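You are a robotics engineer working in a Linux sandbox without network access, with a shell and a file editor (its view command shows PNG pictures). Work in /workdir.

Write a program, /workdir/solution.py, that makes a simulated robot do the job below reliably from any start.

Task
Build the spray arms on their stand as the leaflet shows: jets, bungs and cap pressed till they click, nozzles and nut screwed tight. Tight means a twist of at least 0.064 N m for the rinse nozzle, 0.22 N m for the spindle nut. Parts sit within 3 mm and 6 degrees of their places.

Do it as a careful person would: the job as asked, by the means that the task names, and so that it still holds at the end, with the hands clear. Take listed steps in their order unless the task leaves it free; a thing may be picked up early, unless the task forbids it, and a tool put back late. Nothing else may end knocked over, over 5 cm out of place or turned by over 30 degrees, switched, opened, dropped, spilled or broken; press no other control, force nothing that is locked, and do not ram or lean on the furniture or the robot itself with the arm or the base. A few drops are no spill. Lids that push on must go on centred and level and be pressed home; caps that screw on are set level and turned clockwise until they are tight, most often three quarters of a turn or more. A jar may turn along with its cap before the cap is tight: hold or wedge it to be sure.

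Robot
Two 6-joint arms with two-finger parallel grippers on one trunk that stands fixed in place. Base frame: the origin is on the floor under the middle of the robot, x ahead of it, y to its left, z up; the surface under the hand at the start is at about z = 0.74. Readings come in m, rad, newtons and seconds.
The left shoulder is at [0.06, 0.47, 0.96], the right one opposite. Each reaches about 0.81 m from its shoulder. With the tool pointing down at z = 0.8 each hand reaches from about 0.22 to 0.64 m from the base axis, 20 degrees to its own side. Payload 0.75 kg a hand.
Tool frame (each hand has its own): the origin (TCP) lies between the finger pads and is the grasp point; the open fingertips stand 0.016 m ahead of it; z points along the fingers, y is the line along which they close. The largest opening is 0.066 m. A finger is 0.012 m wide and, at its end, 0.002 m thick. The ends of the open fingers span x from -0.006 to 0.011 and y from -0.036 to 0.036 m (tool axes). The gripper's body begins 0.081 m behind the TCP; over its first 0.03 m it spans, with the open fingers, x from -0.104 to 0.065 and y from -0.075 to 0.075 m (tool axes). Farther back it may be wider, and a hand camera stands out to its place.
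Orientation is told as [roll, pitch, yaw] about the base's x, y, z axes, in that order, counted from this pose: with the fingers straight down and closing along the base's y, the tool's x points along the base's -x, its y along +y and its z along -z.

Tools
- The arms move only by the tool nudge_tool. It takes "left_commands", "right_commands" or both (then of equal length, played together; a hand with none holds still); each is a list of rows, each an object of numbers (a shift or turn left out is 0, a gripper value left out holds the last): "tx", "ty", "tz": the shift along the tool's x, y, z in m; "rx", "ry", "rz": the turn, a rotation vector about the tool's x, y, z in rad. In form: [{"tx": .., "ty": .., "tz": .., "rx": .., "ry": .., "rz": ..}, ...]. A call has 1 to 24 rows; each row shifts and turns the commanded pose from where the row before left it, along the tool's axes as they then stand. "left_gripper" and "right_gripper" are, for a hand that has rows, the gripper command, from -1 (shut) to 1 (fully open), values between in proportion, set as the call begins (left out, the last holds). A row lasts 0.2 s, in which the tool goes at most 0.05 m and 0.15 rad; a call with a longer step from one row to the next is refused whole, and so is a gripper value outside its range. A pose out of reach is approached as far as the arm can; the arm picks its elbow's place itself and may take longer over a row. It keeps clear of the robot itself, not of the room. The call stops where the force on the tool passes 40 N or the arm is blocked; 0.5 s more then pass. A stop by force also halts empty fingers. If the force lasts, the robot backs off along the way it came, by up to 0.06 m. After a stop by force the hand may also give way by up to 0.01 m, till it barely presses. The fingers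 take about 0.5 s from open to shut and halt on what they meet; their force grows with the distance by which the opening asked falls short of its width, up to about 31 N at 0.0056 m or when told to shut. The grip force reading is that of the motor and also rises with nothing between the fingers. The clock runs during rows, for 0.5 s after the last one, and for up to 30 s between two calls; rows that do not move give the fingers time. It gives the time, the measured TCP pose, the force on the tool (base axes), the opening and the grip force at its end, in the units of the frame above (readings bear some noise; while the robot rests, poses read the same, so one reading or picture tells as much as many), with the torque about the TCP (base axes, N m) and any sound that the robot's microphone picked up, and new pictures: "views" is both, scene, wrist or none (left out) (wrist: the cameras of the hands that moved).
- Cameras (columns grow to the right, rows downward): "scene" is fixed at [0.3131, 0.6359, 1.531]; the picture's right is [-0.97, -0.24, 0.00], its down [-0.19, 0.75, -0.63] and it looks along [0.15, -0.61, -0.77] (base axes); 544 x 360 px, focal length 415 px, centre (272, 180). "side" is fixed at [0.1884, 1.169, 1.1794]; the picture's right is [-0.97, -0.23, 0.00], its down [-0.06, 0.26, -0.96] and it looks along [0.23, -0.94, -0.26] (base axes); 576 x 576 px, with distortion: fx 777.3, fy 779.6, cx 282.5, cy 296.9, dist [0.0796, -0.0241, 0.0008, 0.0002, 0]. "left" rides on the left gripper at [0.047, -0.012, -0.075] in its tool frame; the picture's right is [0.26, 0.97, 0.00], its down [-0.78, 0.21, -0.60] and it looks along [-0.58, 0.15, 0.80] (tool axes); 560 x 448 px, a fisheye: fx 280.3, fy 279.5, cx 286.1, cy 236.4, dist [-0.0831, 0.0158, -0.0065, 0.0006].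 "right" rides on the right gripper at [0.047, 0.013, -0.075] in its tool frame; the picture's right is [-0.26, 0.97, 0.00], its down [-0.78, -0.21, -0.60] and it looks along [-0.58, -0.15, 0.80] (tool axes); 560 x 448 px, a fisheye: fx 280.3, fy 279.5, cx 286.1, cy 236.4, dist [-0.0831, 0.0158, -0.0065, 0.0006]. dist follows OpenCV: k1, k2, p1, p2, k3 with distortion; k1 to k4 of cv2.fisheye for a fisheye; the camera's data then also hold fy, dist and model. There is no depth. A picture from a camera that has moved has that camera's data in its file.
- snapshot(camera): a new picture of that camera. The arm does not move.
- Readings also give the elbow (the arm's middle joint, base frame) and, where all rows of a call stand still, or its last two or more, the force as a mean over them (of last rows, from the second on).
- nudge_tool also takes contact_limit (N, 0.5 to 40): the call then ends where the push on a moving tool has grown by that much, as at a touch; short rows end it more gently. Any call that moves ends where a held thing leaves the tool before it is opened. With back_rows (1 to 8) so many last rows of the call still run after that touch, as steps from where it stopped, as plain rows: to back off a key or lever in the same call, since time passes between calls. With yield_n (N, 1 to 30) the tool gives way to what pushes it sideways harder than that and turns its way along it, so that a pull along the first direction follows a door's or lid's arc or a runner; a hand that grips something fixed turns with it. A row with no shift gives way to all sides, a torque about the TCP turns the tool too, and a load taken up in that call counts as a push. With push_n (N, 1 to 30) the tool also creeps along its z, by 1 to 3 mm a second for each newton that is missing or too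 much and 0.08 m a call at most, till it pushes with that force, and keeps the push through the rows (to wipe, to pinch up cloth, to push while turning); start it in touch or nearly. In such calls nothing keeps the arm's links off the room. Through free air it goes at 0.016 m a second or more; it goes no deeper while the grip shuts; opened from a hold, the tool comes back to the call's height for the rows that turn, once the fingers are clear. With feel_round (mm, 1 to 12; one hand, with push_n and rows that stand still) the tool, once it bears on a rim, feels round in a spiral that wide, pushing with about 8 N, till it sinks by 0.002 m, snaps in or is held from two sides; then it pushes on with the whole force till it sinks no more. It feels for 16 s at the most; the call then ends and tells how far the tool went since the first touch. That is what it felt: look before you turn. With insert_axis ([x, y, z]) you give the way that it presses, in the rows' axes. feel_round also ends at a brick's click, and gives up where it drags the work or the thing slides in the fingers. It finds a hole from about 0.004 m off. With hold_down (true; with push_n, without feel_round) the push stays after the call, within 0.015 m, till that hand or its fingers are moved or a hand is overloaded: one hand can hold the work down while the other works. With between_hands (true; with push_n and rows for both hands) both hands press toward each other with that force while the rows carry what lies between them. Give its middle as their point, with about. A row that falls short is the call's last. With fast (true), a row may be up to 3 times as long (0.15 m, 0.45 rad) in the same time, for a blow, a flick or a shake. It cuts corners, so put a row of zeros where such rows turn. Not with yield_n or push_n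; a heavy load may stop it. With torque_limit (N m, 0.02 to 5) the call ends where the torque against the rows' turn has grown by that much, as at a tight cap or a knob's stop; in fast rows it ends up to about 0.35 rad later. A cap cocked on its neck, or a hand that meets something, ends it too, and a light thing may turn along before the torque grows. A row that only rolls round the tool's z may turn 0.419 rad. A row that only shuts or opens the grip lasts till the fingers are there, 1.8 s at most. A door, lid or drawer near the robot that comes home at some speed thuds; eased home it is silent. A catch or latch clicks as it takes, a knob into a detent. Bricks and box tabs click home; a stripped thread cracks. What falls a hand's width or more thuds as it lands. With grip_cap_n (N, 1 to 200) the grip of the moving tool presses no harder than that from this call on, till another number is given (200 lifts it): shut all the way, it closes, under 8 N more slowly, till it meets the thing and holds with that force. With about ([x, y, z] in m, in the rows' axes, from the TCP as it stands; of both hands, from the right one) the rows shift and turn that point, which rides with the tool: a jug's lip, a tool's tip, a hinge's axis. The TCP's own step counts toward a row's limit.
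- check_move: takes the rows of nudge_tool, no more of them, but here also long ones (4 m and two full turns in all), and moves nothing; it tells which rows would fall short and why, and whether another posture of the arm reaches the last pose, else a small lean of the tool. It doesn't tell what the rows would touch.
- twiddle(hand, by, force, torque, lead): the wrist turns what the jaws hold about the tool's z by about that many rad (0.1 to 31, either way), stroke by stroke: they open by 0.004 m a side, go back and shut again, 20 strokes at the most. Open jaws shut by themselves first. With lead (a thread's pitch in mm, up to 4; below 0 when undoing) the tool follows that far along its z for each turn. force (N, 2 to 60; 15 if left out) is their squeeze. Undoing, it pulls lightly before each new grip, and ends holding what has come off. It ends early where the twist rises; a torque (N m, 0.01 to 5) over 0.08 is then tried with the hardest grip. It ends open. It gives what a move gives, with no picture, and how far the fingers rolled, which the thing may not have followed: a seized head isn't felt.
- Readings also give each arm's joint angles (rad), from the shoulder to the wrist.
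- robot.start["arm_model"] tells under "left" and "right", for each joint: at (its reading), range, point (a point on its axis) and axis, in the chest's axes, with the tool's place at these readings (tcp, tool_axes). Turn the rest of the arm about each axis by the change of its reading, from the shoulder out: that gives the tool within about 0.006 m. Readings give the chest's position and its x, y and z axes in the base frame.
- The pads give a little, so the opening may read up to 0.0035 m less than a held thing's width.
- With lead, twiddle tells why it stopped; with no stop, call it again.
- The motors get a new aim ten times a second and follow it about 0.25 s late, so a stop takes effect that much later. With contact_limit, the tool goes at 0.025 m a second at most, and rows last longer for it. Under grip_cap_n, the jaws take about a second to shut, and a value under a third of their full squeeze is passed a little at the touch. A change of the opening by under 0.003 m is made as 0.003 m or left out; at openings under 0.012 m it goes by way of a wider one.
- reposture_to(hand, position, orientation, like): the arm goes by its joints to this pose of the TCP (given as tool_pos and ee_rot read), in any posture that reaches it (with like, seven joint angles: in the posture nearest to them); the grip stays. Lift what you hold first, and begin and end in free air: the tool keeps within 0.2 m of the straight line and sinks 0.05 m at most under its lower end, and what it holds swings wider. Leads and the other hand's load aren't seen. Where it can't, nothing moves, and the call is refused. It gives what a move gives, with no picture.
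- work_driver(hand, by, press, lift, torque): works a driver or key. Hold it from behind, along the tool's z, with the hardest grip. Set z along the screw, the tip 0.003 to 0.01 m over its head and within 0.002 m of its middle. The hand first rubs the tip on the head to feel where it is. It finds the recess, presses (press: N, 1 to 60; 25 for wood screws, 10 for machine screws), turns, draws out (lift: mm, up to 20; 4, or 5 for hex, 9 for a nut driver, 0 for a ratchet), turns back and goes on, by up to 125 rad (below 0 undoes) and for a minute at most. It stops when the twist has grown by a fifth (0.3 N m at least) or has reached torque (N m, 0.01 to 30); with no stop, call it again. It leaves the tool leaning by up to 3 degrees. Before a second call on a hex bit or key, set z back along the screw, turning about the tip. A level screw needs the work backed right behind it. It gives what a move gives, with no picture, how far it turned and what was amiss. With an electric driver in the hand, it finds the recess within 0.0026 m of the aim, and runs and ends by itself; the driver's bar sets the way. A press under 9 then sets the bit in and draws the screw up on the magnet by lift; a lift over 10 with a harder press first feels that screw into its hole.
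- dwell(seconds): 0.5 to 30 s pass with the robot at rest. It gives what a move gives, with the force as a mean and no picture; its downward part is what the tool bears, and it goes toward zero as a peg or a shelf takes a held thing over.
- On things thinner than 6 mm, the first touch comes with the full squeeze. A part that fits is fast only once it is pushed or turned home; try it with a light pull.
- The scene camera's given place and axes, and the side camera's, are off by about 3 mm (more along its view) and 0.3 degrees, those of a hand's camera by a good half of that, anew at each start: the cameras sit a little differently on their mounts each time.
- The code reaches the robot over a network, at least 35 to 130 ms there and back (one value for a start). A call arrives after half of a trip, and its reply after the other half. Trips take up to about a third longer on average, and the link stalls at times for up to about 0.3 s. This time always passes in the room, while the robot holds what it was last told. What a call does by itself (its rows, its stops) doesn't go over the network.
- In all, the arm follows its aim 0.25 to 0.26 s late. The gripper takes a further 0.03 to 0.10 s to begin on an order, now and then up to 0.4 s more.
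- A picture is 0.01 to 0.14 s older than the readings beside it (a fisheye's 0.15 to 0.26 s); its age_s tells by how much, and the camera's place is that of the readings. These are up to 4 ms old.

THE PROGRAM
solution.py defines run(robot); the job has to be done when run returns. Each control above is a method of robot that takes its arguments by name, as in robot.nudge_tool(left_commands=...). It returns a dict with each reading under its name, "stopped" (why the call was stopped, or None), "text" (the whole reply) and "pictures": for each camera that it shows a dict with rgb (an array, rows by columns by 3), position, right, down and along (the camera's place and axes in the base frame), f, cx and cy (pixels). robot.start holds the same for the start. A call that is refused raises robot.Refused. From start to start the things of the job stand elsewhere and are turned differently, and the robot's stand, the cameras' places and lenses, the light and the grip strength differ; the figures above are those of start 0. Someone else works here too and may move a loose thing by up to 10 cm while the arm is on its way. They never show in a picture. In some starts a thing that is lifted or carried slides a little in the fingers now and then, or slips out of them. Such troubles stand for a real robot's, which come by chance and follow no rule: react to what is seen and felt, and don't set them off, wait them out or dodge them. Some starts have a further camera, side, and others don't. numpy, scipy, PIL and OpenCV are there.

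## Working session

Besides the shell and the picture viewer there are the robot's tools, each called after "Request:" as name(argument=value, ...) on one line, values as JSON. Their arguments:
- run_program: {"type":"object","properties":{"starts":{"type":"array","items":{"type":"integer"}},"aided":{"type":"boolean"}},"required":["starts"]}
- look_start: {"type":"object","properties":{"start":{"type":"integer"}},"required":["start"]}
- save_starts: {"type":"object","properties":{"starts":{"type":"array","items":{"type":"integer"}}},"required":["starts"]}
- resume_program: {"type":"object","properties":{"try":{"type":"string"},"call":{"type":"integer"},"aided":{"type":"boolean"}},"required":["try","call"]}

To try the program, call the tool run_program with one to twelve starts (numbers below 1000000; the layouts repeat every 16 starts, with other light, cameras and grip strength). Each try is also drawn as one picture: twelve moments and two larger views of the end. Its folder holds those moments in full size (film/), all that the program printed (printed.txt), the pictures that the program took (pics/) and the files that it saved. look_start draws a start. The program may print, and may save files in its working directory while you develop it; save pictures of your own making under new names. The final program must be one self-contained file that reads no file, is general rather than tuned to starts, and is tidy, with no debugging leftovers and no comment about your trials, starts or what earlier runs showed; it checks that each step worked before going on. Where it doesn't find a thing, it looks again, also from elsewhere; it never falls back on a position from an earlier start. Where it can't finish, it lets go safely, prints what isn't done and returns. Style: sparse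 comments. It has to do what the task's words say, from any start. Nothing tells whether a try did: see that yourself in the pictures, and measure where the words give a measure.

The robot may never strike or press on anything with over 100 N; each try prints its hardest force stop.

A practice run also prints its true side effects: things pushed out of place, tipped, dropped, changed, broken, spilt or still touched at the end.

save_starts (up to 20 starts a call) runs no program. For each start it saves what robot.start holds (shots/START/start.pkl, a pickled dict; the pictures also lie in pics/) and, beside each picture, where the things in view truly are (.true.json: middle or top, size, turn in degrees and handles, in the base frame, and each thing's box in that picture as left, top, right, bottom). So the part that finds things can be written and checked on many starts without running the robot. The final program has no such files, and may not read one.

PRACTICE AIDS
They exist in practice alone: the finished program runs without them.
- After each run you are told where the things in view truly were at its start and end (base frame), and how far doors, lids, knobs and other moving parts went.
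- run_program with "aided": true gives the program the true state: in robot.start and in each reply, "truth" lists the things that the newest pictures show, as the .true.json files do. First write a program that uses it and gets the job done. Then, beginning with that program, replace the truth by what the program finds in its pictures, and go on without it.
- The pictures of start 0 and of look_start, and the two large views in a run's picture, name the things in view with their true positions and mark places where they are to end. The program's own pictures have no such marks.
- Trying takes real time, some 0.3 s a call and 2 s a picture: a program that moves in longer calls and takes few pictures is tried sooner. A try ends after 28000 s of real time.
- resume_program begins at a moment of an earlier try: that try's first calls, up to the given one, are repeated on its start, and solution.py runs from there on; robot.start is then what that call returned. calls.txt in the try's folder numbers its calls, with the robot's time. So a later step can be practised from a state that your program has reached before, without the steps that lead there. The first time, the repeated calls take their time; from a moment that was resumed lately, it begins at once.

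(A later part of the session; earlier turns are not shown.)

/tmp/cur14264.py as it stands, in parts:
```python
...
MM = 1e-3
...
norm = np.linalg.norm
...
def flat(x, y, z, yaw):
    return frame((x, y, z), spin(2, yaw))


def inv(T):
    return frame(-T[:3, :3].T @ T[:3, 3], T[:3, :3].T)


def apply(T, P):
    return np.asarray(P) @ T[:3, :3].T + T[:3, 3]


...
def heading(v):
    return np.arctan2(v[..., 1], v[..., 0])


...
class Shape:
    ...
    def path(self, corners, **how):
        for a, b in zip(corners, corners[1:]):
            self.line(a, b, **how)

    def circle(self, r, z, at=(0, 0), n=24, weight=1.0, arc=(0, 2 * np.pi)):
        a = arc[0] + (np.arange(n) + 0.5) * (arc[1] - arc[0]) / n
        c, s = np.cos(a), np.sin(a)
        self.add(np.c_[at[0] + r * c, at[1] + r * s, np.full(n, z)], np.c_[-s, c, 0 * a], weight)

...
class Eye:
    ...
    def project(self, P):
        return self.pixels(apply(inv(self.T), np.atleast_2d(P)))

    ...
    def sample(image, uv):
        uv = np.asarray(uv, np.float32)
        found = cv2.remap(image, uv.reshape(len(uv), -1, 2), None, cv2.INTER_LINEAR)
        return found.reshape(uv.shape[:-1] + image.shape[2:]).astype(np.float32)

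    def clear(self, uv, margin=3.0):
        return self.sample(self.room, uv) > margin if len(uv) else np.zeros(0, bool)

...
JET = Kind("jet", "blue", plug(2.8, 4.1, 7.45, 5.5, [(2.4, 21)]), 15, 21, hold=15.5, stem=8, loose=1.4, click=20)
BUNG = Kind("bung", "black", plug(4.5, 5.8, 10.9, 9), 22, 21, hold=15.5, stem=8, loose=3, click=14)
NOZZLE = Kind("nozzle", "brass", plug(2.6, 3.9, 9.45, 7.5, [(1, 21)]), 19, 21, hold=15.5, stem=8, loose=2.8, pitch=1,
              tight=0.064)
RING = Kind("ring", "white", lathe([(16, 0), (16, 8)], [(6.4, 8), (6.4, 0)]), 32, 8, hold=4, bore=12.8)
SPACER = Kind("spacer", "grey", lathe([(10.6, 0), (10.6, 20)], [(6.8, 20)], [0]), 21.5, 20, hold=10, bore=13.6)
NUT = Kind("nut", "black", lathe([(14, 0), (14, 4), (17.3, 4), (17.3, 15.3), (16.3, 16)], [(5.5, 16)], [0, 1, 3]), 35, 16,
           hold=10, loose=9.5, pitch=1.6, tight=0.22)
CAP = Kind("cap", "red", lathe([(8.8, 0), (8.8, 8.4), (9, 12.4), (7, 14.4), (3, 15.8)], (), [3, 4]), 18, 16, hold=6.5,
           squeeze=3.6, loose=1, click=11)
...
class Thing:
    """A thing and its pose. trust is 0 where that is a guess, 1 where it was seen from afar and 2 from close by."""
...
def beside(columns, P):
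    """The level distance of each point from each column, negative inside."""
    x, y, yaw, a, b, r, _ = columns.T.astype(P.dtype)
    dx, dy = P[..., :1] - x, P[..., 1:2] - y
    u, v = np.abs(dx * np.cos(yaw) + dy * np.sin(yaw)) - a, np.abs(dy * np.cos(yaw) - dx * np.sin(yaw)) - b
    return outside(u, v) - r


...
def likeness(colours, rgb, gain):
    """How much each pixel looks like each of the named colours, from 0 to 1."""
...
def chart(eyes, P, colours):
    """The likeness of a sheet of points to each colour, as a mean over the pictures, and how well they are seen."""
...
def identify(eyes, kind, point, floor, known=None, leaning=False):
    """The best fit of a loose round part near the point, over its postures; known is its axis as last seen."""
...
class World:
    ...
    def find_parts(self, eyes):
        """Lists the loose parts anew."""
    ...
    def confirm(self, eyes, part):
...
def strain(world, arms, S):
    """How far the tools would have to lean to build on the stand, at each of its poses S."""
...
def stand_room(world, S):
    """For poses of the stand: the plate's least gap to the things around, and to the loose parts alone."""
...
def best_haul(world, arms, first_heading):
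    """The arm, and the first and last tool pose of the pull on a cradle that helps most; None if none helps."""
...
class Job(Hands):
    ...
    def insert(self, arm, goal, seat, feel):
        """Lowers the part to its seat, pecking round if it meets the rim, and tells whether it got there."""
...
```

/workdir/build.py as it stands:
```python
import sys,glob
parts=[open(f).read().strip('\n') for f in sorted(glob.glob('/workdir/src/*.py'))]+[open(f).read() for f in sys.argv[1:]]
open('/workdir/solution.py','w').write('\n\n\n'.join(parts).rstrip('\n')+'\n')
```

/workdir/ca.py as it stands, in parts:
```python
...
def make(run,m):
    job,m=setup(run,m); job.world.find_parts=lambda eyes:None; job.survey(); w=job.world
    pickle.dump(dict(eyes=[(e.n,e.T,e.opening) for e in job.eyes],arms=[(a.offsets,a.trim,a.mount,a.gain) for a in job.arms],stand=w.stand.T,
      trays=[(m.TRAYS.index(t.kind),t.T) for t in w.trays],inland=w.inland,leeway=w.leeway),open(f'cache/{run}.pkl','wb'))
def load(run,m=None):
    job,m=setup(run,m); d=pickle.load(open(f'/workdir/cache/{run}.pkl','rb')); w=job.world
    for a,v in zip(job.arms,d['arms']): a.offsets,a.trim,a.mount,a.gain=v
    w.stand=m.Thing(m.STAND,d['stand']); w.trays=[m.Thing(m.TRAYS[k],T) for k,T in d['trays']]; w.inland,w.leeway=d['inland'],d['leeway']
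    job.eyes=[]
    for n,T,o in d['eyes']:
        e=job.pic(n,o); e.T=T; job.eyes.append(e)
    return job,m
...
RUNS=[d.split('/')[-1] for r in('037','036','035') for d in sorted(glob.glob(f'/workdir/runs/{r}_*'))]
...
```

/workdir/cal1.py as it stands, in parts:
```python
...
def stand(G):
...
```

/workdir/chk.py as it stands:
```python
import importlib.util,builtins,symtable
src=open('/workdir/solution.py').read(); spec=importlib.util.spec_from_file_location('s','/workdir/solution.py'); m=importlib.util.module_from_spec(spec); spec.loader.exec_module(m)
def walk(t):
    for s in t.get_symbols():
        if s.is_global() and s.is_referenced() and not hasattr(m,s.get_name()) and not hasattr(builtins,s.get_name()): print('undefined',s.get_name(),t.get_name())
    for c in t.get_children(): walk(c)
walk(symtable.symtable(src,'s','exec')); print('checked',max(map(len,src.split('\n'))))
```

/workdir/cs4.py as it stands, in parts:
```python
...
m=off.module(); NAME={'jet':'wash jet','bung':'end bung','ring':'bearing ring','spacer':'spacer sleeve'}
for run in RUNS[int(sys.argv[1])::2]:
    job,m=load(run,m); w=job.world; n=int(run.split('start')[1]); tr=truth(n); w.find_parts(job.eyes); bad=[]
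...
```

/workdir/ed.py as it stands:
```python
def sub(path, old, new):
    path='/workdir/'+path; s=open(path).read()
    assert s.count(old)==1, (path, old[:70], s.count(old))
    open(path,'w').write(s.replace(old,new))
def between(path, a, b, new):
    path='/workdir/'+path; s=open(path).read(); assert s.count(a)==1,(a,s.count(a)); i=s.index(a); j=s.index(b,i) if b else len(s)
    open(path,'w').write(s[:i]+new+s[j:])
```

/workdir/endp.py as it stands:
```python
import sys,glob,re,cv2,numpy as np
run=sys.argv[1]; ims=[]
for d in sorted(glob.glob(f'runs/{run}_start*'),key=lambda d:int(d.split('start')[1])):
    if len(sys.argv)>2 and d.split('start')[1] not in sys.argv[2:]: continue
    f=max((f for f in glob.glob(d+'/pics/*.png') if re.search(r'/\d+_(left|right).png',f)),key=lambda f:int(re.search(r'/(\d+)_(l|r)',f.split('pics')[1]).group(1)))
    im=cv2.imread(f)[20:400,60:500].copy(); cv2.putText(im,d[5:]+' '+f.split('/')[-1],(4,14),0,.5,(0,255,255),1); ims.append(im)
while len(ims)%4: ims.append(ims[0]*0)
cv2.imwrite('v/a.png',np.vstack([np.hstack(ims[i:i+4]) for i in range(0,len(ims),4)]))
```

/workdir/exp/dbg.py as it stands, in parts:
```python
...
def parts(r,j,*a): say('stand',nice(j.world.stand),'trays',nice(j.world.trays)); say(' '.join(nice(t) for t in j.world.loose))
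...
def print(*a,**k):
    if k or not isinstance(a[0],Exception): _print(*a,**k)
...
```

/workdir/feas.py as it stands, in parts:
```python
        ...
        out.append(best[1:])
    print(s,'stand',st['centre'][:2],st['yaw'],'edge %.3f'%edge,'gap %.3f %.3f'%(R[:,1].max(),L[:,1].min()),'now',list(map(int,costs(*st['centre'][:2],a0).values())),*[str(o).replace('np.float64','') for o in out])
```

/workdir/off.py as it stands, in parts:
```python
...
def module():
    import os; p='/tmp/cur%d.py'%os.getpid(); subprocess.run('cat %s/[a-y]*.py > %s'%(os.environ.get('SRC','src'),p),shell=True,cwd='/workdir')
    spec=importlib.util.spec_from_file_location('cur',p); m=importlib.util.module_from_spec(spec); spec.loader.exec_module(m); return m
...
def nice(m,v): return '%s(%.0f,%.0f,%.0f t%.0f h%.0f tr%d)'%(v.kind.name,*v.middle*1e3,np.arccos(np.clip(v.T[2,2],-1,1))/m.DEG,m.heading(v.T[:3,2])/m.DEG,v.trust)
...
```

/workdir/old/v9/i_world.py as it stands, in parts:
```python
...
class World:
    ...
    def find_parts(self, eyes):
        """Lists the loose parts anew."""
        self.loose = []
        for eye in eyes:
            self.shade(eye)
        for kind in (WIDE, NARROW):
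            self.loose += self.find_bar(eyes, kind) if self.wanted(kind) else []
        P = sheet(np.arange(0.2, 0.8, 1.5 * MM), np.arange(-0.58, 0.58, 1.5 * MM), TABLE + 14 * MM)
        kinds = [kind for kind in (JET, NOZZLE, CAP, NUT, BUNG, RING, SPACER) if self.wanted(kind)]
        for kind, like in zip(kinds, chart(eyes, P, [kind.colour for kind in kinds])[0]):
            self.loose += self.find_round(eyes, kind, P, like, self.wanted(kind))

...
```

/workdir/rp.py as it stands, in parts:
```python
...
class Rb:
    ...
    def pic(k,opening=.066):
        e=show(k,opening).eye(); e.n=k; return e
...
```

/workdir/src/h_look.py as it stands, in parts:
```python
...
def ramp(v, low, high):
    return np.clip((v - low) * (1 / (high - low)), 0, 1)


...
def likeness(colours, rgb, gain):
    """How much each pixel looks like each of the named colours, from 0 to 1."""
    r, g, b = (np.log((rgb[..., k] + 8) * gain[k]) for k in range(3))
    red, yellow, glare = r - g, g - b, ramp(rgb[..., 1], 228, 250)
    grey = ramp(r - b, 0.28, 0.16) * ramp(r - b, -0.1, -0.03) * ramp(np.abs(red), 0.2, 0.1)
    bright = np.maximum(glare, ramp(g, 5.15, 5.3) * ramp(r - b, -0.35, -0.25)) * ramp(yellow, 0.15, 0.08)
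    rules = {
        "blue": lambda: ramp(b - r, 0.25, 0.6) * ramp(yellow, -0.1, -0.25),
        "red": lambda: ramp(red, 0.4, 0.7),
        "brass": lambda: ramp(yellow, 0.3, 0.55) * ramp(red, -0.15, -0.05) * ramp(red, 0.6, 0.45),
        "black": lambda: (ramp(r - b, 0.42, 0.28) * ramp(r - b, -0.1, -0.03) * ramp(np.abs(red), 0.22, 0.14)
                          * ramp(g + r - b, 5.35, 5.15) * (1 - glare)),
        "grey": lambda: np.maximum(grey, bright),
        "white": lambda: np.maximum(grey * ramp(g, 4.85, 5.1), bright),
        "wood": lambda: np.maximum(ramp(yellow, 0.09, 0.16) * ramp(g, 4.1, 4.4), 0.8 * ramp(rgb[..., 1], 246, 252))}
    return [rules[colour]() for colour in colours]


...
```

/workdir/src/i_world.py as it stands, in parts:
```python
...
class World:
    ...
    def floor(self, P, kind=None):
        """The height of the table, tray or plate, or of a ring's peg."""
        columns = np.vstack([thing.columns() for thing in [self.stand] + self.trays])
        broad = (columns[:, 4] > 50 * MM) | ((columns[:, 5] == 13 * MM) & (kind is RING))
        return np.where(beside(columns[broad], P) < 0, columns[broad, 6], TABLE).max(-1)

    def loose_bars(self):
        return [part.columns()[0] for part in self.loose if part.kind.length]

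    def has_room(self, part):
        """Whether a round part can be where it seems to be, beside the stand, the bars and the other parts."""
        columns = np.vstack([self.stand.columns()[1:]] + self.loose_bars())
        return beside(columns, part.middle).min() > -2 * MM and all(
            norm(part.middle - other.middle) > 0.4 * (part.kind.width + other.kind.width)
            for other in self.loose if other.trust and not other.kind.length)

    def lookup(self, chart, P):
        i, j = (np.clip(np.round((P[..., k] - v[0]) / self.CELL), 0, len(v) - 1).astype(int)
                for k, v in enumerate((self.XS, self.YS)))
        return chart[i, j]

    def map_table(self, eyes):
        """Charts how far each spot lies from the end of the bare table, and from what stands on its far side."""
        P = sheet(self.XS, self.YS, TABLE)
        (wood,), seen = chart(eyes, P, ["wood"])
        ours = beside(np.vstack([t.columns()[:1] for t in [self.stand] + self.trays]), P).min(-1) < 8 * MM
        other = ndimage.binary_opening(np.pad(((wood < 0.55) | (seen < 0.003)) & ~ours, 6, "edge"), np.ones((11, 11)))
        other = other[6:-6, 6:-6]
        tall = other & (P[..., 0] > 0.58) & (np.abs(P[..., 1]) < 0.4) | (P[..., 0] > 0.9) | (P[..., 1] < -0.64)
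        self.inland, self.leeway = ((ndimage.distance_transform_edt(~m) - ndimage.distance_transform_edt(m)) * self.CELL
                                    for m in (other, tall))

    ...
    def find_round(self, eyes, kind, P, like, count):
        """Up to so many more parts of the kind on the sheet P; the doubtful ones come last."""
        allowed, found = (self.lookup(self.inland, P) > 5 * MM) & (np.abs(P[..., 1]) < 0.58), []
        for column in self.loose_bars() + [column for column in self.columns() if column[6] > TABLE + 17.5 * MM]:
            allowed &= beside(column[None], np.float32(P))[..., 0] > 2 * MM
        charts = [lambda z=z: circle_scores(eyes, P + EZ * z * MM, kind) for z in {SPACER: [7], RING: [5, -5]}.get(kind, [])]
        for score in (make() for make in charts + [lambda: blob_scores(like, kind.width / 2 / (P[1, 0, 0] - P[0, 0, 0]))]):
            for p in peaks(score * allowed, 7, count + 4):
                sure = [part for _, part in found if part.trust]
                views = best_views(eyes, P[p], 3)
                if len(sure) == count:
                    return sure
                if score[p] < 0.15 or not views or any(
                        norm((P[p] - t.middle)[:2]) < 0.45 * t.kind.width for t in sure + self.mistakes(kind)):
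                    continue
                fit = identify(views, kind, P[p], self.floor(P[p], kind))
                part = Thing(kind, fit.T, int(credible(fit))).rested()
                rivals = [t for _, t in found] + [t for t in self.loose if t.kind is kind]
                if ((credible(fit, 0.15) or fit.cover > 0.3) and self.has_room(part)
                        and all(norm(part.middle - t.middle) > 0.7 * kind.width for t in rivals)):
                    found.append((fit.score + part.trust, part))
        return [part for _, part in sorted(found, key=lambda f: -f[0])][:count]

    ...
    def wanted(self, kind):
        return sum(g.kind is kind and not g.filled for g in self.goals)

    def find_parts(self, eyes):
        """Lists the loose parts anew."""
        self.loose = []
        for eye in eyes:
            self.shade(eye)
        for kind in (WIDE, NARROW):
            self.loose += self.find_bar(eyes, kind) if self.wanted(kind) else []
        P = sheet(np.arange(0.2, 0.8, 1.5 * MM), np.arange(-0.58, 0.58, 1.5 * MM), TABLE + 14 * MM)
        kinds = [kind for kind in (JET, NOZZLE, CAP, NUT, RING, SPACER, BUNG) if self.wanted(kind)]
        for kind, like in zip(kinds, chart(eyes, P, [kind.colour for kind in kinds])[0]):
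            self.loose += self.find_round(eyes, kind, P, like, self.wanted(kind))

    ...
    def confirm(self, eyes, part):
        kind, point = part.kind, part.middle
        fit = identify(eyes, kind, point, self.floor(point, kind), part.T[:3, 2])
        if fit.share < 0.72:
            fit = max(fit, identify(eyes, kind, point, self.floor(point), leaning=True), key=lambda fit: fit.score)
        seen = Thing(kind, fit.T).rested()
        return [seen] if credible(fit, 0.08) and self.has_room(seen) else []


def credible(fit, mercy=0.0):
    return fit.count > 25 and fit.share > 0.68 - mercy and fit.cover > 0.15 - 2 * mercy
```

```bash
cd /workdir && cat /tmp/a.txt /tmp/b.txt | python3 -c "
import sys,re
R=[(l[:6],float(re.findall(r'sc(-?[\d.]+)',l)[0])-float(re.findall(r'sc(-?[\d.]+)',l)[1]),l.strip()) for l in sys.stdin if 'asB' in l]
for r in sorted([r for r in R if r[0]=='end bu'],key=lambda r:r[1])[:6]: print('%.2f'%r[1],r[2])
for r in sorted([r for r in R if r[0]=='spacer'],key=lambda r:-r[1])[:4]: print('%.2f'%r[1],r[2])
"
cat > /tmp/e3.py <<'EOF'
import sys; sys.path.insert(0,'/workdir')
from ed import *
sub('src/i_world.py','(JET, NOZZLE, CAP, NUT, RING, SPACER, BUNG)','(JET, NOZZLE, CAP, NUT, BUNG, RING, SPACER)')
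sub('src/i_world.py','''    def lookup(self, chart, P):
''','''    def has_twin(self, eyes, part, score):
        """Whether the pictures rather show a part of another kind that looks much the same."""
        twin, point = {BUNG: SPACER, SPACER: BUNG}.get(part.kind), part.middle
        return self.wanted(twin) > 0 and identify(eyes, twin, point, self.floor(point)).score > score + 0.08

    def lookup(self, chart, P):
''')
sub('src/i_world.py','''                        and all(norm(part.middle - t.middle) > 0.7 * kind.width for t in rivals)):
''','''                        and all(norm(part.middle - t.middle) > 0.7 * kind.width for t in rivals)
                        and not self.has_twin(views, part, fit.score)):
''')
sub('src/i_world.py','''        return [seen] if credible(fit, 0.08) and self.has_room(seen) else []
''','''        return [seen] if credible(fit, 0.08) and self.has_room(seen) and not self.has_twin(eyes, seen, fit.score) else []
''')
EOF
python3 /tmp/e3.py; sed -i 's/for run in RUNS\[int(sys.argv\[1\])::2\]:/for run in [r for r in RUNS if len(sys.argv)<3 or r.split("start")[1] in sys.argv[2:]][int(sys.argv[1])::2]:/' cs4.py
S="103 109 111 47 108 92 106 100 63 79"; time (timeout 570 python3 cs4.py 0 $S > /tmp/c.txt 2>&1 & timeout 570 python3 cs4.py 1 $S >/tmp/d.txt 2>&1; wait); cat /tmp/c.txt /tmp/d.txt | sed 's/np.float64//g;s/array//g'
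```

```text
0.12 end bu 036_start70 [510 418] asB z0 s0.69 c0.21 sc0.77 | asS z1 s0.62 c0.05 sc0.65 r0.35
0.13 end bu 037_start102 [511 416] asB z-1 s0.67 c0.19 sc0.75 | asS z1 s0.59 c0.08 sc0.62 r0.38
0.16 end bu 037_start111 [619 300] asB z-1 s0.64 c0.25 sc0.74 | asS z1 s0.56 c0.05 sc0.58 r0.35
0.20 end bu 036_start92 [566 117] asB z1 s0.65 c0.30 sc0.77 | asS z1 s0.55 c0.07 sc0.57 r0.37
0.23 end bu 037_start106 [654 129] asB z1 s0.92 c0.42 sc1.08 | asS z1 s0.77 c0.21 sc0.85 r0.51
0.24 end bu 037_start100 [522 136] asB z1 s0.79 c0.53 sc1.00 | asS z1 s0.71 c0.12 sc0.76 r0.42
0.02 spacer 037_start109 [ 326 -332] asB z-1 s0.68 c-0.01 sc0.68 | asS z1 s0.58 c0.19 sc0.66 r0.49
-0.02 spacer 037_start111 [ 600 -323] asB z-1 s0.74 c0.20 sc0.82 | asS z1 s0.66 c0.44 sc0.84 r0.74
-0.14 spacer 035_start54 [ 549 -218] asB z-1 s0.69 c0.36 sc0.84 | asS z1 s0.80 c0.46 sc0.98 r0.76
-0.14 spacer 037_start103 [ 498 -219] asB z1 s0.63 c0.17 sc0.70 | asS z1 s0.74 c0.25 sc0.84 r0.55
037_start100 19 ['doubt? nozzle(358,-497,747 t90 h-89 tr0)'] close [(0.71, 0.35, (1.0), 319)]
037_start106 19 [] close [(0.34, -0.08, (1.0), 501)]
037_start109 19 ['doubt spacer(328,-332,752 t0 h-93 tr0)'] close [(0.75, 0.48, (1.0), 346)]
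036_start63 19 [] close [(0.9, 0.52, (1.0), 382)]
036_start92 19 ['doubt jet(509,172,755 t0 h-115 tr0)', 'doubt bung(577,250,755 t90 h-174 tr0)', 'doubt bung(566,117,750 t0 h-165 tr0)'] close [(0.86, 0.37, (1.0), 349)]
037_start103 19 [] close [(0.84, 0.31, (1.0), 296)]
037_start108 19 ['doubt bung(576,252,755 t180 h-111 tr0)'] close [(0.8, 0.45, (1.0), 335)]
037_start111 19 ['doubt spacer(600,-323,751 t0 h150 tr0)'] close []
036_start79 19 [] close [(0.71, 0.52, (1.0), 406)]
035_start47 19 ['FALSE bung(626,7,760 t90 h174 tr0)'] close [(0.82, 0.53, (1.0), 413)]
real	2m17.644s
user	4m20.146s
sys	0m4.693s
```

```bash
cd /workdir && cat > /tmp/t.py <<'EOF'
import sys; sys.path.insert(0,'/workdir')
from ca import *
m=off.module(); ims=[]
job,m=load('037_start109',m); w=job.world; w.loose=[]
eyes=[job.pic(311),job.pic(312)]
for p in((.215,-.573),(.23,-.56),(.24,-.55),(.21,-.54)):
    print([nice(m,t) for t in w.confirm(eyes,m.Thing(m.SPACER,m.flat(*p,m.TABLE,0)))],end=' ')
print()
for run in('037_start106','035_start58'):
    job,m=load(run,m); w=job.world; w.find_parts(job.eyes); h0=m.heading(w.stand.T[:3,0])
    sh=lambda S:'(%d,%d,%d)'%(S[0,3]*1e3,S[1,3]*1e3,m.heading(S[:3,0])/m.DEG)
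    S0=w.stand.T
    for k in range(3):
        p=m.best_haul(w,job.arms,h0); print(run,' stand',sh(w.stand.T),'strain %.1f'%m.strain(w,job.arms,w.stand.T),'room',np.round(np.array(m.stand_room(w,w.stand.T))*1e3),'->',p and (p[0].side,sh(p[2]@m.inv(p[1])@w.stand.T)))
        if not p: break
        w.stand=m.Thing(m.STAND,p[2]@m.inv(p[1])@w.stand.T)
    im=cv2.resize(np.uint8(np.clip(w.inland,-.03,.03)*4000+128),None,fx=2.4,fy=2.4); im=cv2.cvtColor(im,cv2.COLOR_GRAY2BGR)
    px=lambda p:(int((p[1]+.75)/.004*2.4),int((p[0]-.1)/.004*2.4))
    for t in w.loose: cv2.circle(im,px(t.middle),6,(0,0,255),1)
    for t in [m.Thing(m.STAND,S0),w.stand]+w.trays:
        c=m.apply(t.T,np.array([(1,1,0),(-1,1,0),(-1,-1,0),(1,-1,0)])*[t.kind.length/2,t.kind.width/2,0]); cv2.polylines(im,[np.array([px(p) for p in c])],True,(255,0,0))
    ims.append(im)
cv2.imwrite('v/a.png',np.hstack(ims))
EOF
python3 /tmp/t.py
```

```text
['spacer(208,-589,752 t90 h-0 tr1)'] [] [] ['spacer(185,-526,755 t74 h90 tr1)'] 
037_start106  stand (582,-18,-89) strain 28.0 room [22. 22.] -> ('right', '(509,-9,-92)')
037_start106  stand (509,-9,-92) strain 10.2 room [12. 27.] -> None
035_start58  stand (581,-18,-89) strain 28.0 room [22. 22.] -> ('right', '(425,0,-94)')
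035_start58  stand (425,0,-94) strain 2.7 room [12. 34.] -> None
```

View /workdir/v/a.png

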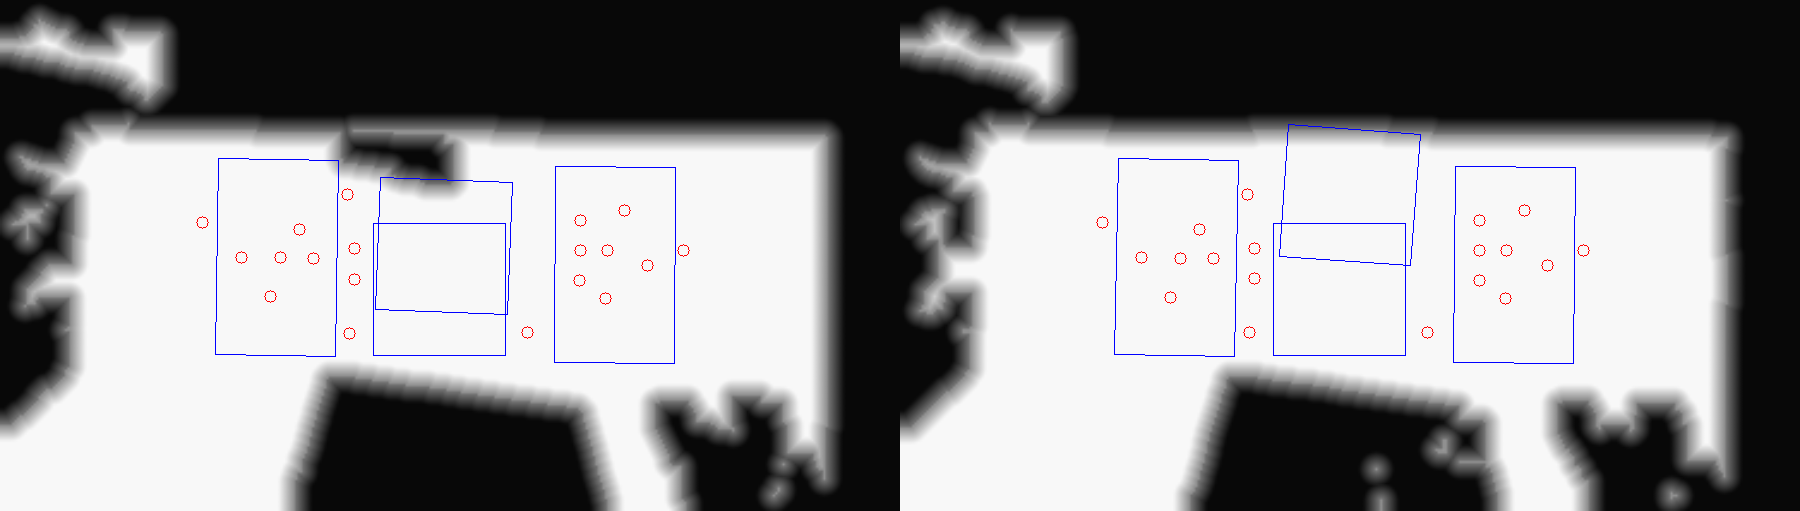

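```bash
cd /workdir && cat > /tmp/t.py <<'EOF'
import sys; sys.path.insert(0,'/workdir')
from ca import *
m=off.module(); ims=[]
job,m=load('037_start106',m); w=job.world; p=np.array([.365,-.07,.74])
for e in job.eyes:
    uv=e.project(p); 
    if e.clear(uv)[0]:
        rgb=e.sample(e.rgb,uv); print(e.n,rgb[0],e.arm.gain.round(2),m.likeness(['wood'],rgb,e.arm.gain)[0].round(2))
        im=e.rgb[:,:,::-1].copy(); cv2.circle(im,tuple(uv[0].astype(int).tolist()),8,(0,0,255),1); ims.append(im)
cv2.imwrite('v/a.png',np.hstack(ims[-3:]))
ims=[]
for run in RUNS:
    d=pickle.load(open(f'cache/{run}.pkl','rb')); im=np.uint8(np.clip(d['inland'],-.015,.015)*8000+128)[20:190,20:355].copy(); cv2.putText(im,run,(100,12),0,.4,200); ims.append(im)
cv2.imwrite('v/b.png',np.vstack([np.hstack(ims[i:i+6]) for i in range(0,36,6)]))
EOF
python3 /tmp/t.py
```

```text
11 [255. 240. 174.] [0.96 1.01 1.11] [1.]
26 [246. 242. 215.] [0.87 0.92 0.98] [0.]
29 [255. 250. 209.] [0.87 0.92 0.98] [0.53]
33 [247. 244. 215.] [0.87 0.92 0.98] [0.]
```

View /workdir/v/a.png

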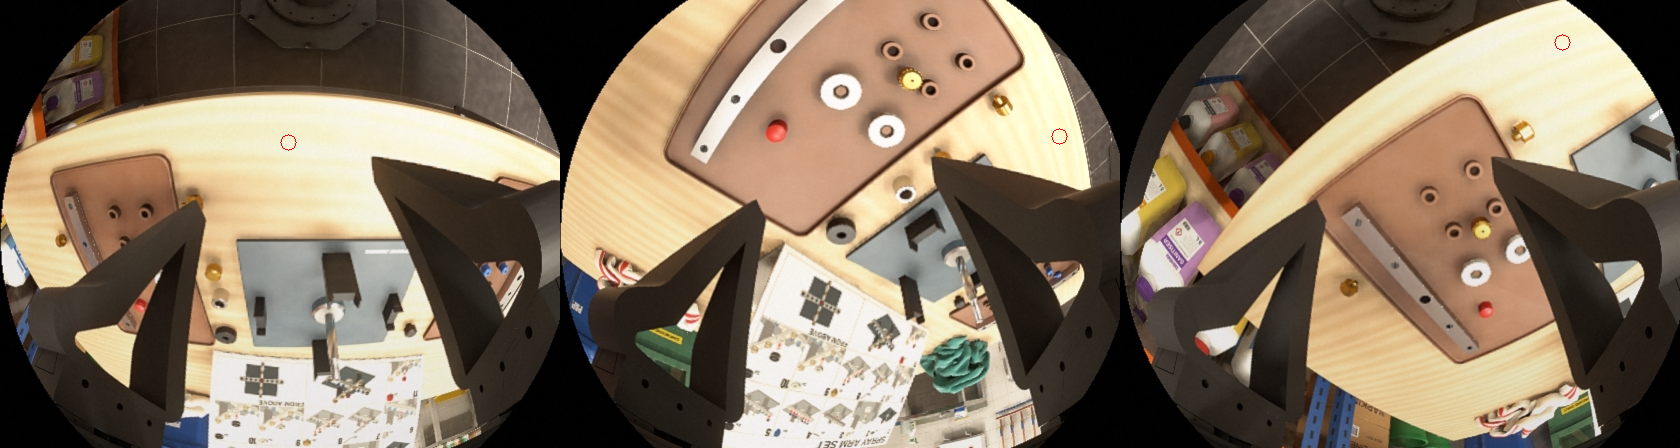

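View /workdir/v/b.png

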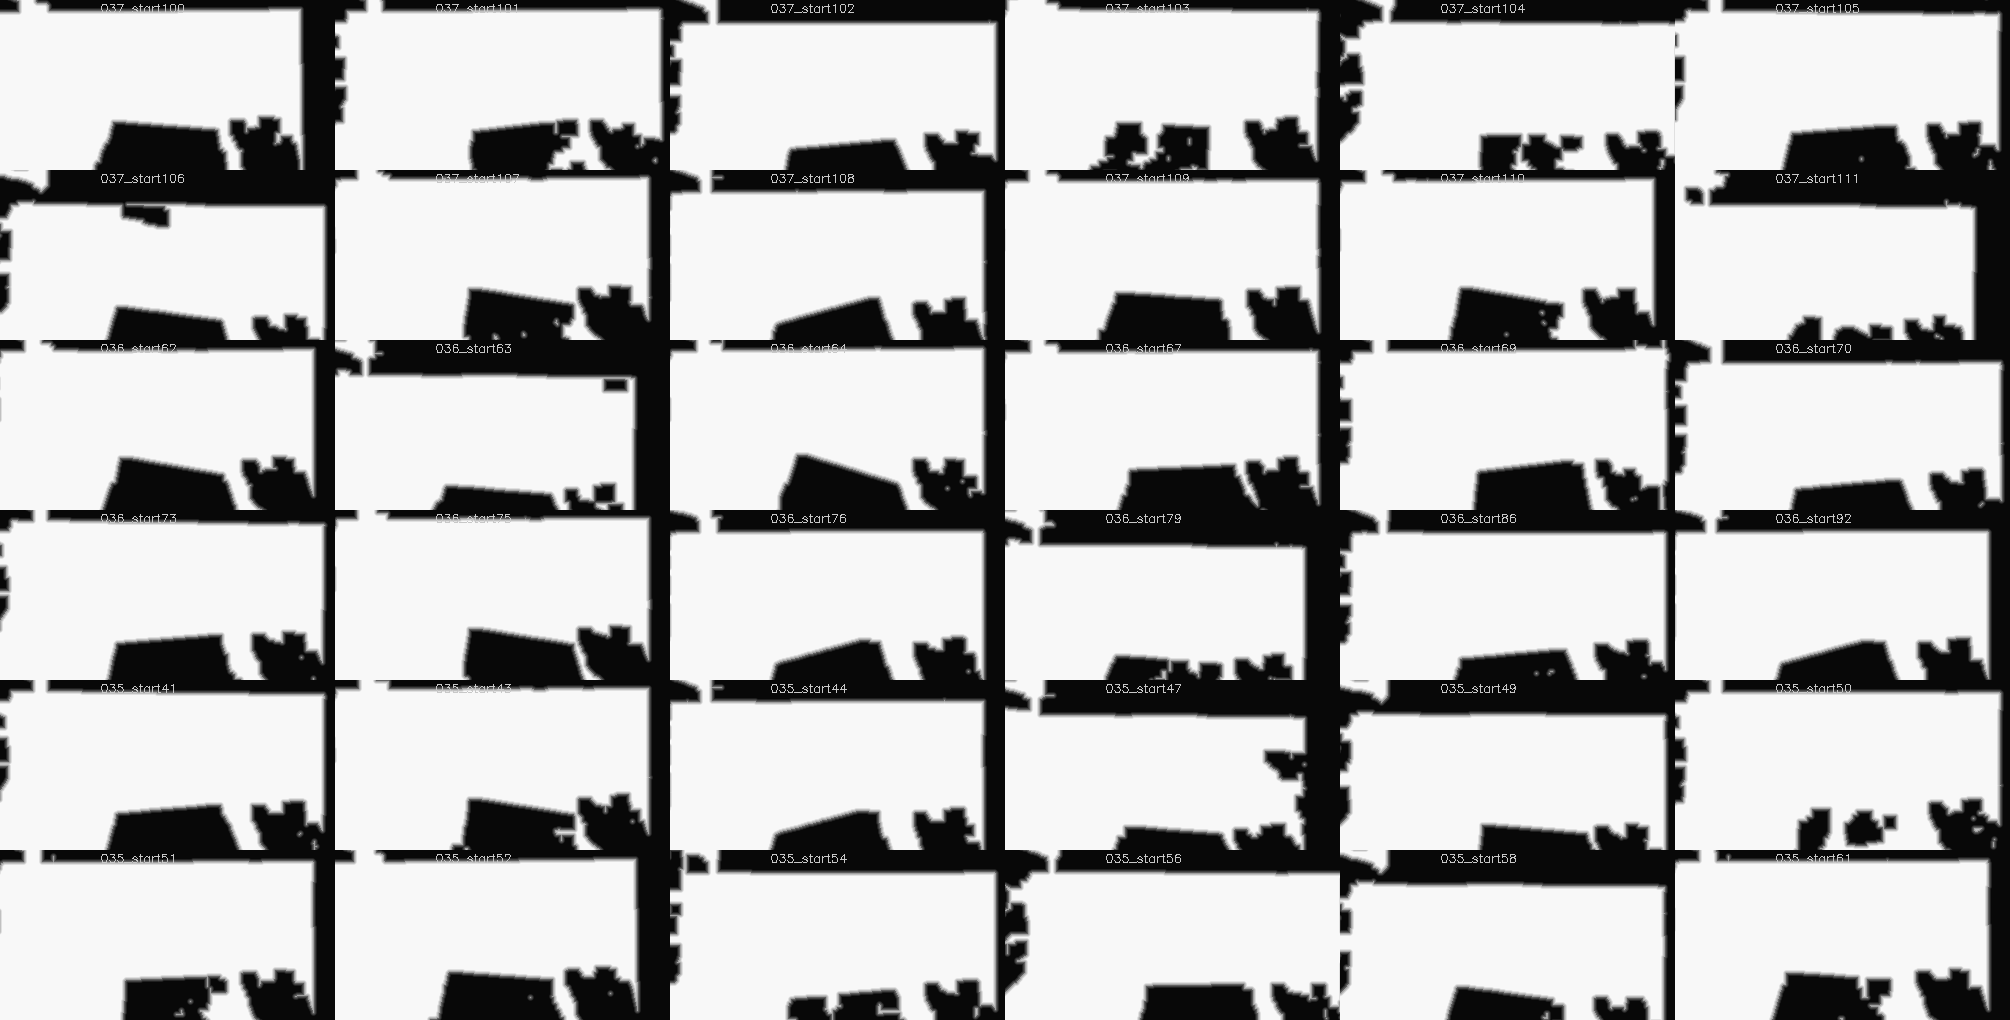

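```bash
cd /workdir && cat > /tmp/e4.py <<'EOF'
import sys; sys.path.insert(0,'/workdir')
from ed import *
sub('src/i_world.py','''        (wood,), seen = chart(eyes, P, ["wood"])
''','''        (wood, glare), seen = chart(eyes, P, ["wood", "white"])
        wood += glare * ((P[..., 0] < 0.58) & (P[..., 1] > -0.5))
''')
sub('src/i_world.py','''        """Whether a round part can be where it seems to be, beside the stand, the bars and the other parts."""
        columns = np.vstack([self.stand.columns()[1:]] + self.loose_bars())
        return beside(columns, part.middle).min() > -2 * MM and all(
            norm(part.middle - other.middle) > 0.4 * (part.kind.width + other.kind.width)
            for other in self.loose if other.trust and not other.kind.length)
''','''        """Whether a round part can be where it seems to be: on the table, beside the stand and the other parts."""
        point, columns = part.middle, np.vstack([self.stand.columns()[1:]] + self.loose_bars())
        return self.lookup(self.inland, point) > 0 and beside(columns, point).min() > -2 * MM and all(
            norm(point - other.middle) > 0.4 * (part.kind.width + other.kind.width)
            for other in self.loose if other.trust and not other.kind.length)
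''')
EOF
python3 /tmp/e4.py; cat > /tmp/t.py <<'EOF'
import sys; sys.path.insert(0,'/workdir')
from ca import *
m=off.module(); ims=[]
for run in RUNS:
    job,m=load(run,m); w=job.world; w.map_table(job.eyes)
    im=np.uint8(np.clip(w.inland,-.015,.015)*8000+128)[20:190,20:355].copy(); cv2.putText(im,run,(100,12),0,.4,200); ims.append(im)
    if run.endswith('109'):
        w.loose=[]; eyes=[job.pic(311),job.pic(312)]
        for p in((.215,-.573),(.23,-.56),(.24,-.55),(.21,-.54)): print([nice(m,t) for t in w.confirm(eyes,m.Thing(m.SPACER,m.flat(*p,m.TABLE,0)))],end=' ')
    if run.endswith('106'):
        w.find_parts(job.eyes); p=m.best_haul(w,job.arms,m.heading(w.stand.T[:3,0])); print((p[2]@m.inv(p[1])@w.stand.T)[:3,3],len(w.loose))
cv2.imwrite('v/b.png',np.vstack([np.hstack(ims[i:i+6]) for i in range(0,36,6)]))
EOF
python3 /tmp/t.py
```

```text
[ 4.25794825e-01 -6.21401993e-04  7.40000000e-01] 19
[] [] [] ['spacer(185,-526,755 t74 h90 tr1)'] 
```

View /workdir/v/b.png

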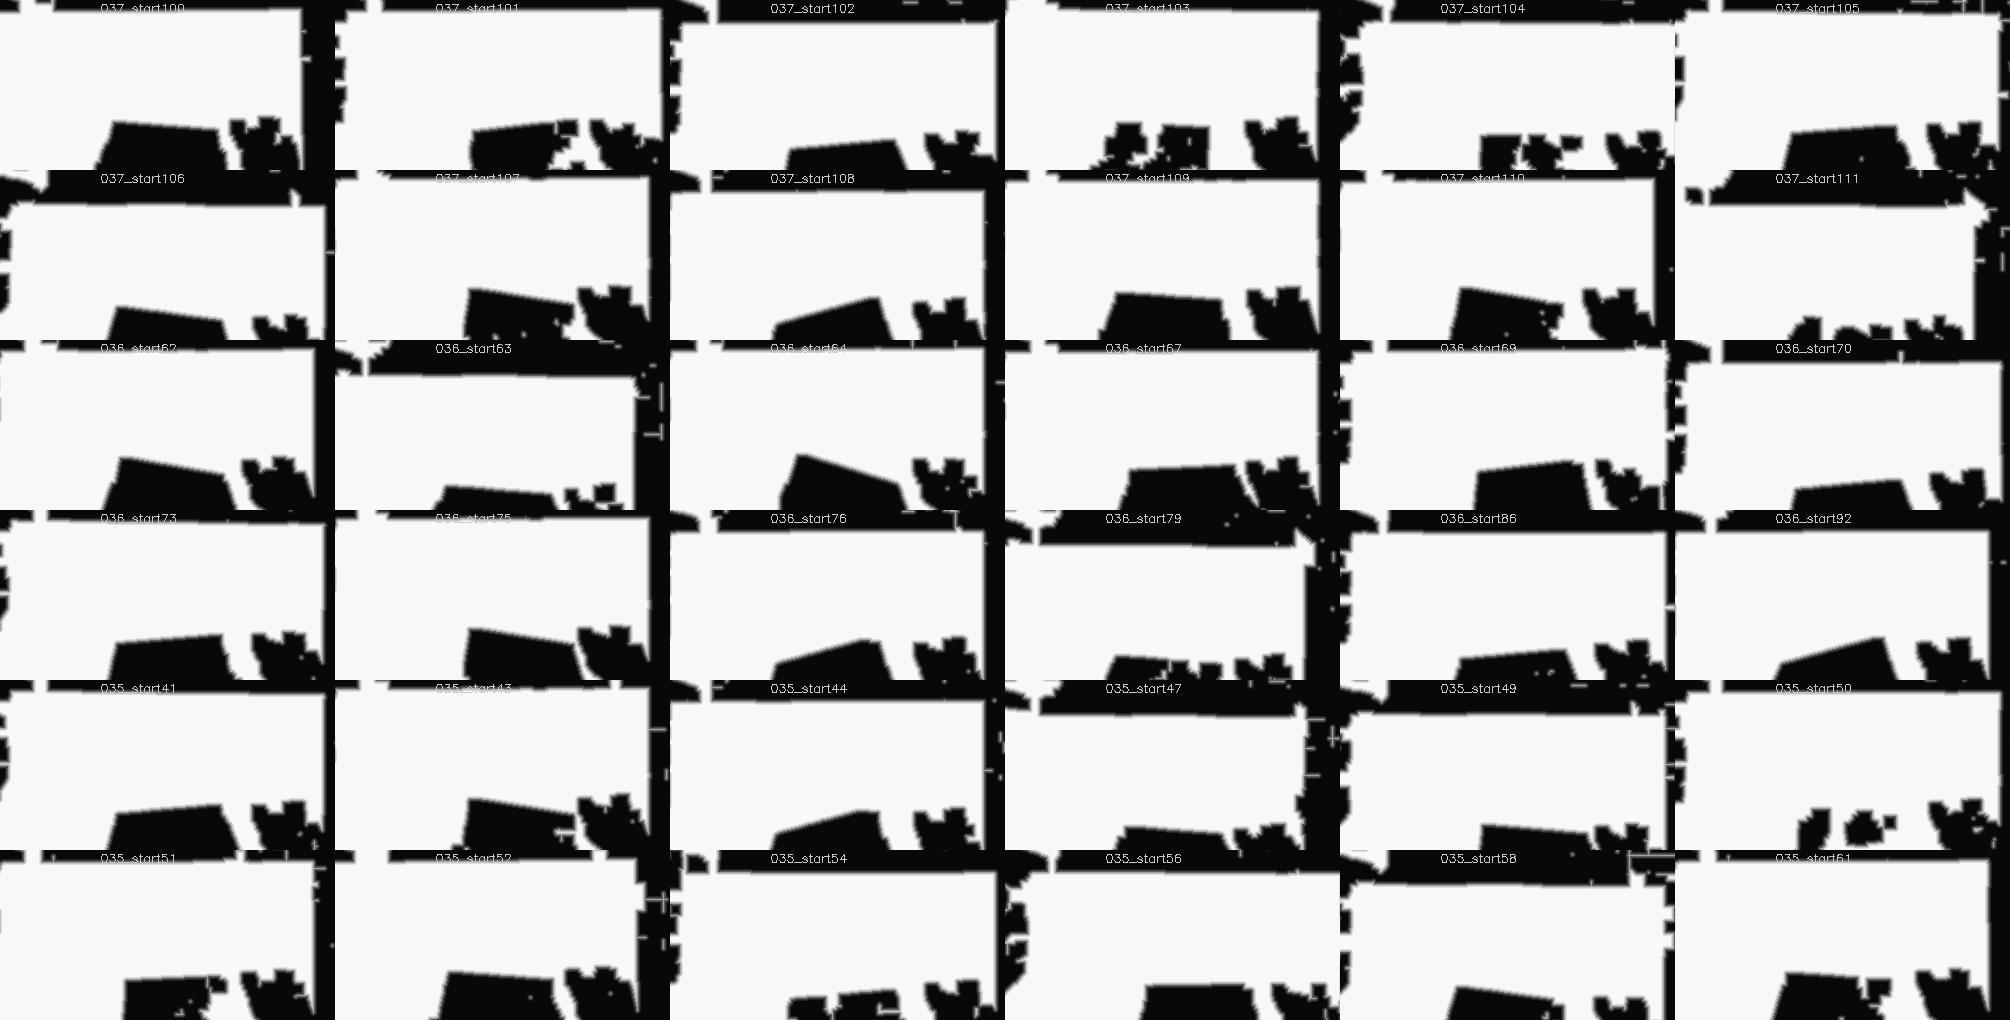

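```bash
cd /workdir && cat > /tmp/e5.py <<'EOF'
import sys; sys.path.insert(0,'/workdir')
from ed import *
sub('src/i_world.py','["wood", "white"])','["wood", "glare"])')
sub('src/h_look.py','''        "wood": lambda:''','''        "glare": lambda: ramp(rgb[..., 1], 200, 225),
        "wood": lambda:''')
EOF
python3 /tmp/e5.py; python3 /tmp/t.py; python3 -c "
import cv2; im=cv2.imread('/workdir/v/b.png'); cv2.imwrite('/workdir/v/b.png',cv2.resize(im,None,fx=.6,fy=.6,interpolation=cv2.INTER_AREA))"; python3 build.py; python3 chk.py; python3 -m pyflakes solution.py 2>&1 | head; awk 'length>130' solution.py | head; diff <(cat old/v9/*.py) <(cat src/*.py)
```

```text
[ 4.25794825e-01 -6.21401993e-04  7.40000000e-01] 19
[] [] [] ['spacer(185,-526,755 t74 h90 tr1)'] undefined y top
undefined x top
undefined z top
undefined piece top
checked 128
python3.13: No module named pyflakes
998a999
>         "glare": lambda: ramp(rgb[..., 1], 200, 225),
1047a1049,1054
> def roundness(eyes, kind, T):
>     """The circle score at the top of a standing part."""
>     (x, y, z), steps = apply(T, EZ * kind.height), np.arange(-16, 17) * 1.5 * MM
>     return circle_scores(eyes, sheet(x + steps, y + steps, z), kind)[15:18, 15:18].max()
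> 
> 
1083a1091,1093
>         if kind is SPACER:
>             # it mirrors what is round it, so its rims tell more than its colour
>             fit.cover = min(fit.cover + 0.45, roundness(eyes, kind, fit.T) - 0.3 if fit.T[2, 2] > 0.95 else 0)
1112c1122,1123
<         self.filled, self.clicked, self.done, self.proud, self.wound, self.tries = False, False, False, 0.0, 0.0, 0
---
>         self.served = self.filled = self.clicked = self.done = False
>         self.proud, self.wound, self.tries, self.misses = 0.0, 0.0, 0, 0
1115c1126,1127
<         self.filled, self.clicked, self.proud, self.wound, self.tries = True, False, self.kind.loose, 0.0, 0
---
>         self.served, self.filled, self.clicked = True, True, False
>         self.proud, self.wound, self.tries, self.misses = self.kind.loose, 0.0, 0, 0
1180a1193,1207
>     def loose_bars(self):
>         return [part.columns()[0] for part in self.loose if part.kind.length]
> 
>     def has_room(self, part):
>         """Whether a round part can be where it seems to be: on the table, beside the stand and the other parts."""
>         point, columns = part.middle, np.vstack([self.stand.columns()[1:]] + self.loose_bars())
>         return self.lookup(self.inland, point) > 0 and beside(columns, point).min() > -2 * MM and all(
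>             norm(point - other.middle) > 0.4 * (part.kind.width + other.kind.width)
>             for other in self.loose if other.trust and not other.kind.length)
> 
>     def has_twin(self, eyes, part, score):
>         """Whether the pictures rather show a part of another kind that looks much the same."""
>         twin, point = {BUNG: SPACER, SPACER: BUNG}.get(part.kind), part.middle
>         return self.wanted(twin) > 0 and identify(eyes, twin, point, self.floor(point)).score > score + 0.08
> 
1189c1216,1217
<         (wood,), seen = chart(eyes, P, ["wood"])
---
>         (wood, glare), seen = chart(eyes, P, ["wood", "glare"])
>         wood += glare * ((P[..., 0] < 0.58) & (P[..., 1] > -0.5))
1292,1294c1320,1321
<         for column in self.columns():
<             if column[6] > TABLE + 17.5 * MM:
<                 allowed &= beside(column[None], np.float32(P))[..., 0] > 2 * MM
---
>         for column in self.loose_bars() + [column for column in self.columns() if column[6] > TABLE + 17.5 * MM]:
>             allowed &= beside(column[None], np.float32(P))[..., 0] > 2 * MM
1306c1333
<                 part = Thing(kind, fit.T, int(credible(fit, kind))).rested()
---
>                 part = Thing(kind, fit.T, int(credible(fit))).rested()
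1308,1309c1335,1337
<                 if ((credible(fit, kind, 0.15) or fit.cover > 0.3)
<                         and all(norm(part.middle - t.middle) > 0.7 * kind.width for t in rivals)):
---
>                 if ((credible(fit, 0.15) or fit.cover > 0.3) and self.has_room(part)
>                         and all(norm(part.middle - t.middle) > 0.7 * kind.width for t in rivals)
>                         and not self.has_twin(views, part, fit.score)):
1355,1357c1383
<         alone = all(norm(seen.middle - other.middle) > 0.4 * (kind.width + other.kind.width) for other in self.loose
<                     if other.trust and not other.kind.length)
<         return [seen] if credible(fit, kind, 0.08) and alone else []
---
>         return [seen] if credible(fit, 0.08) and self.has_room(seen) and not self.has_twin(eyes, seen, fit.score) else []
1360,1361c1386,1387
< def credible(fit, kind, mercy=0.0):
<     return fit.count > 25 and fit.share > 0.68 - mercy and fit.cover > (-0.4 if kind is SPACER else 0.15) - 2 * mercy
---
> def credible(fit, mercy=0.0):
>     return fit.count > 25 and fit.share > 0.68 - mercy and fit.cover > 0.15 - 2 * mercy
1739,1742c1765,1773
<         point = part.middle
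<         arm = self.nearest(point)
<         distance = 0.17 if part.kind.length else 0.09
<         self.world.find_again([self.view(arm, point, EZ * distance, turned) for turned in (-0.7, 0.7)], part)
---
>         """Looks at a doubtful part from close by. One that can't be looked at is struck off the list."""
>         world, point, distance = self.world, part.middle, 0.17 if part.kind.length else 0.09
>         try:
>             eyes = [self.view(self.nearest(point), point, EZ * distance, turned) for turned in (-0.7, 0.7)]
>         except Trouble:
>             world.loose.remove(part)
>             world.phantoms.append(part)
>             raise
>         world.find_again(eyes, part)
2039a2071,2073
>                 # what the fingers fail to find again and again isn't there
>                 goal.misses += arm.opening < kind.width
>                 goal.filled = goal.misses < 3
2041c2075
<             at = 0
---
>             goal.misses, at = 0, 0
2126c2160,2161
<                     self.examine(self.nearest(world.pose(goal)[:3, 3]), goal)
---
>                     if goal.served:
>                         self.examine(self.nearest(world.pose(goal)[:3, 3]), goal)
```

View /workdir/v/b.png

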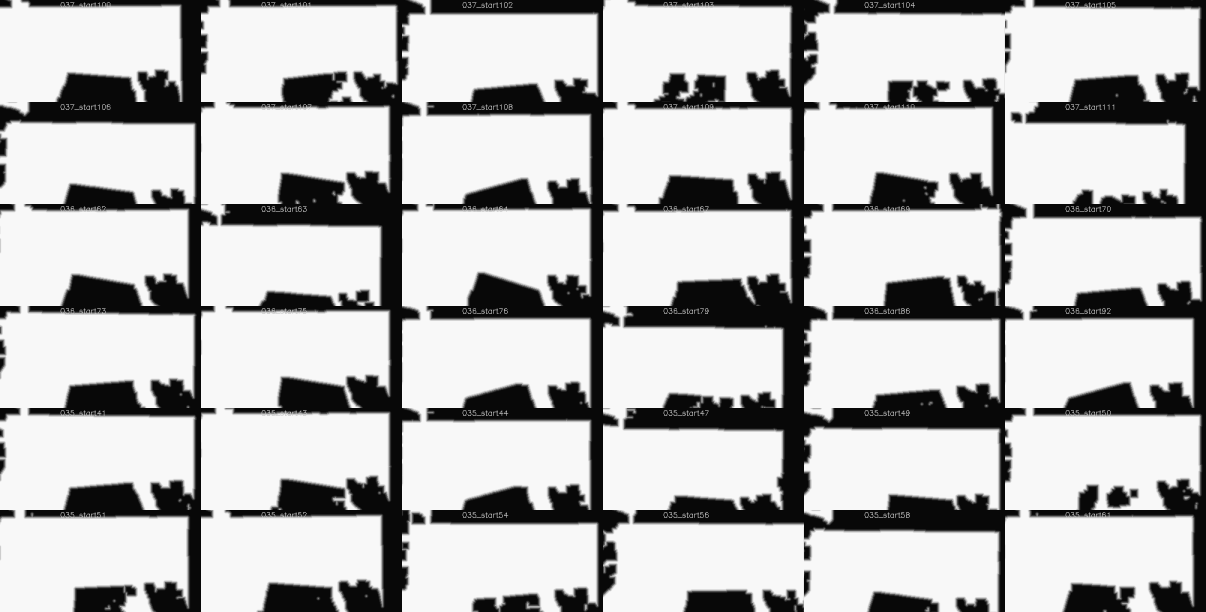

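```bash
cd /workdir && mkdir -p old/v10 && cp src/*.py old/v10/ && cp solution.py old/v10_solution.py && grep -c dbg solution.py
```

```text
0
```

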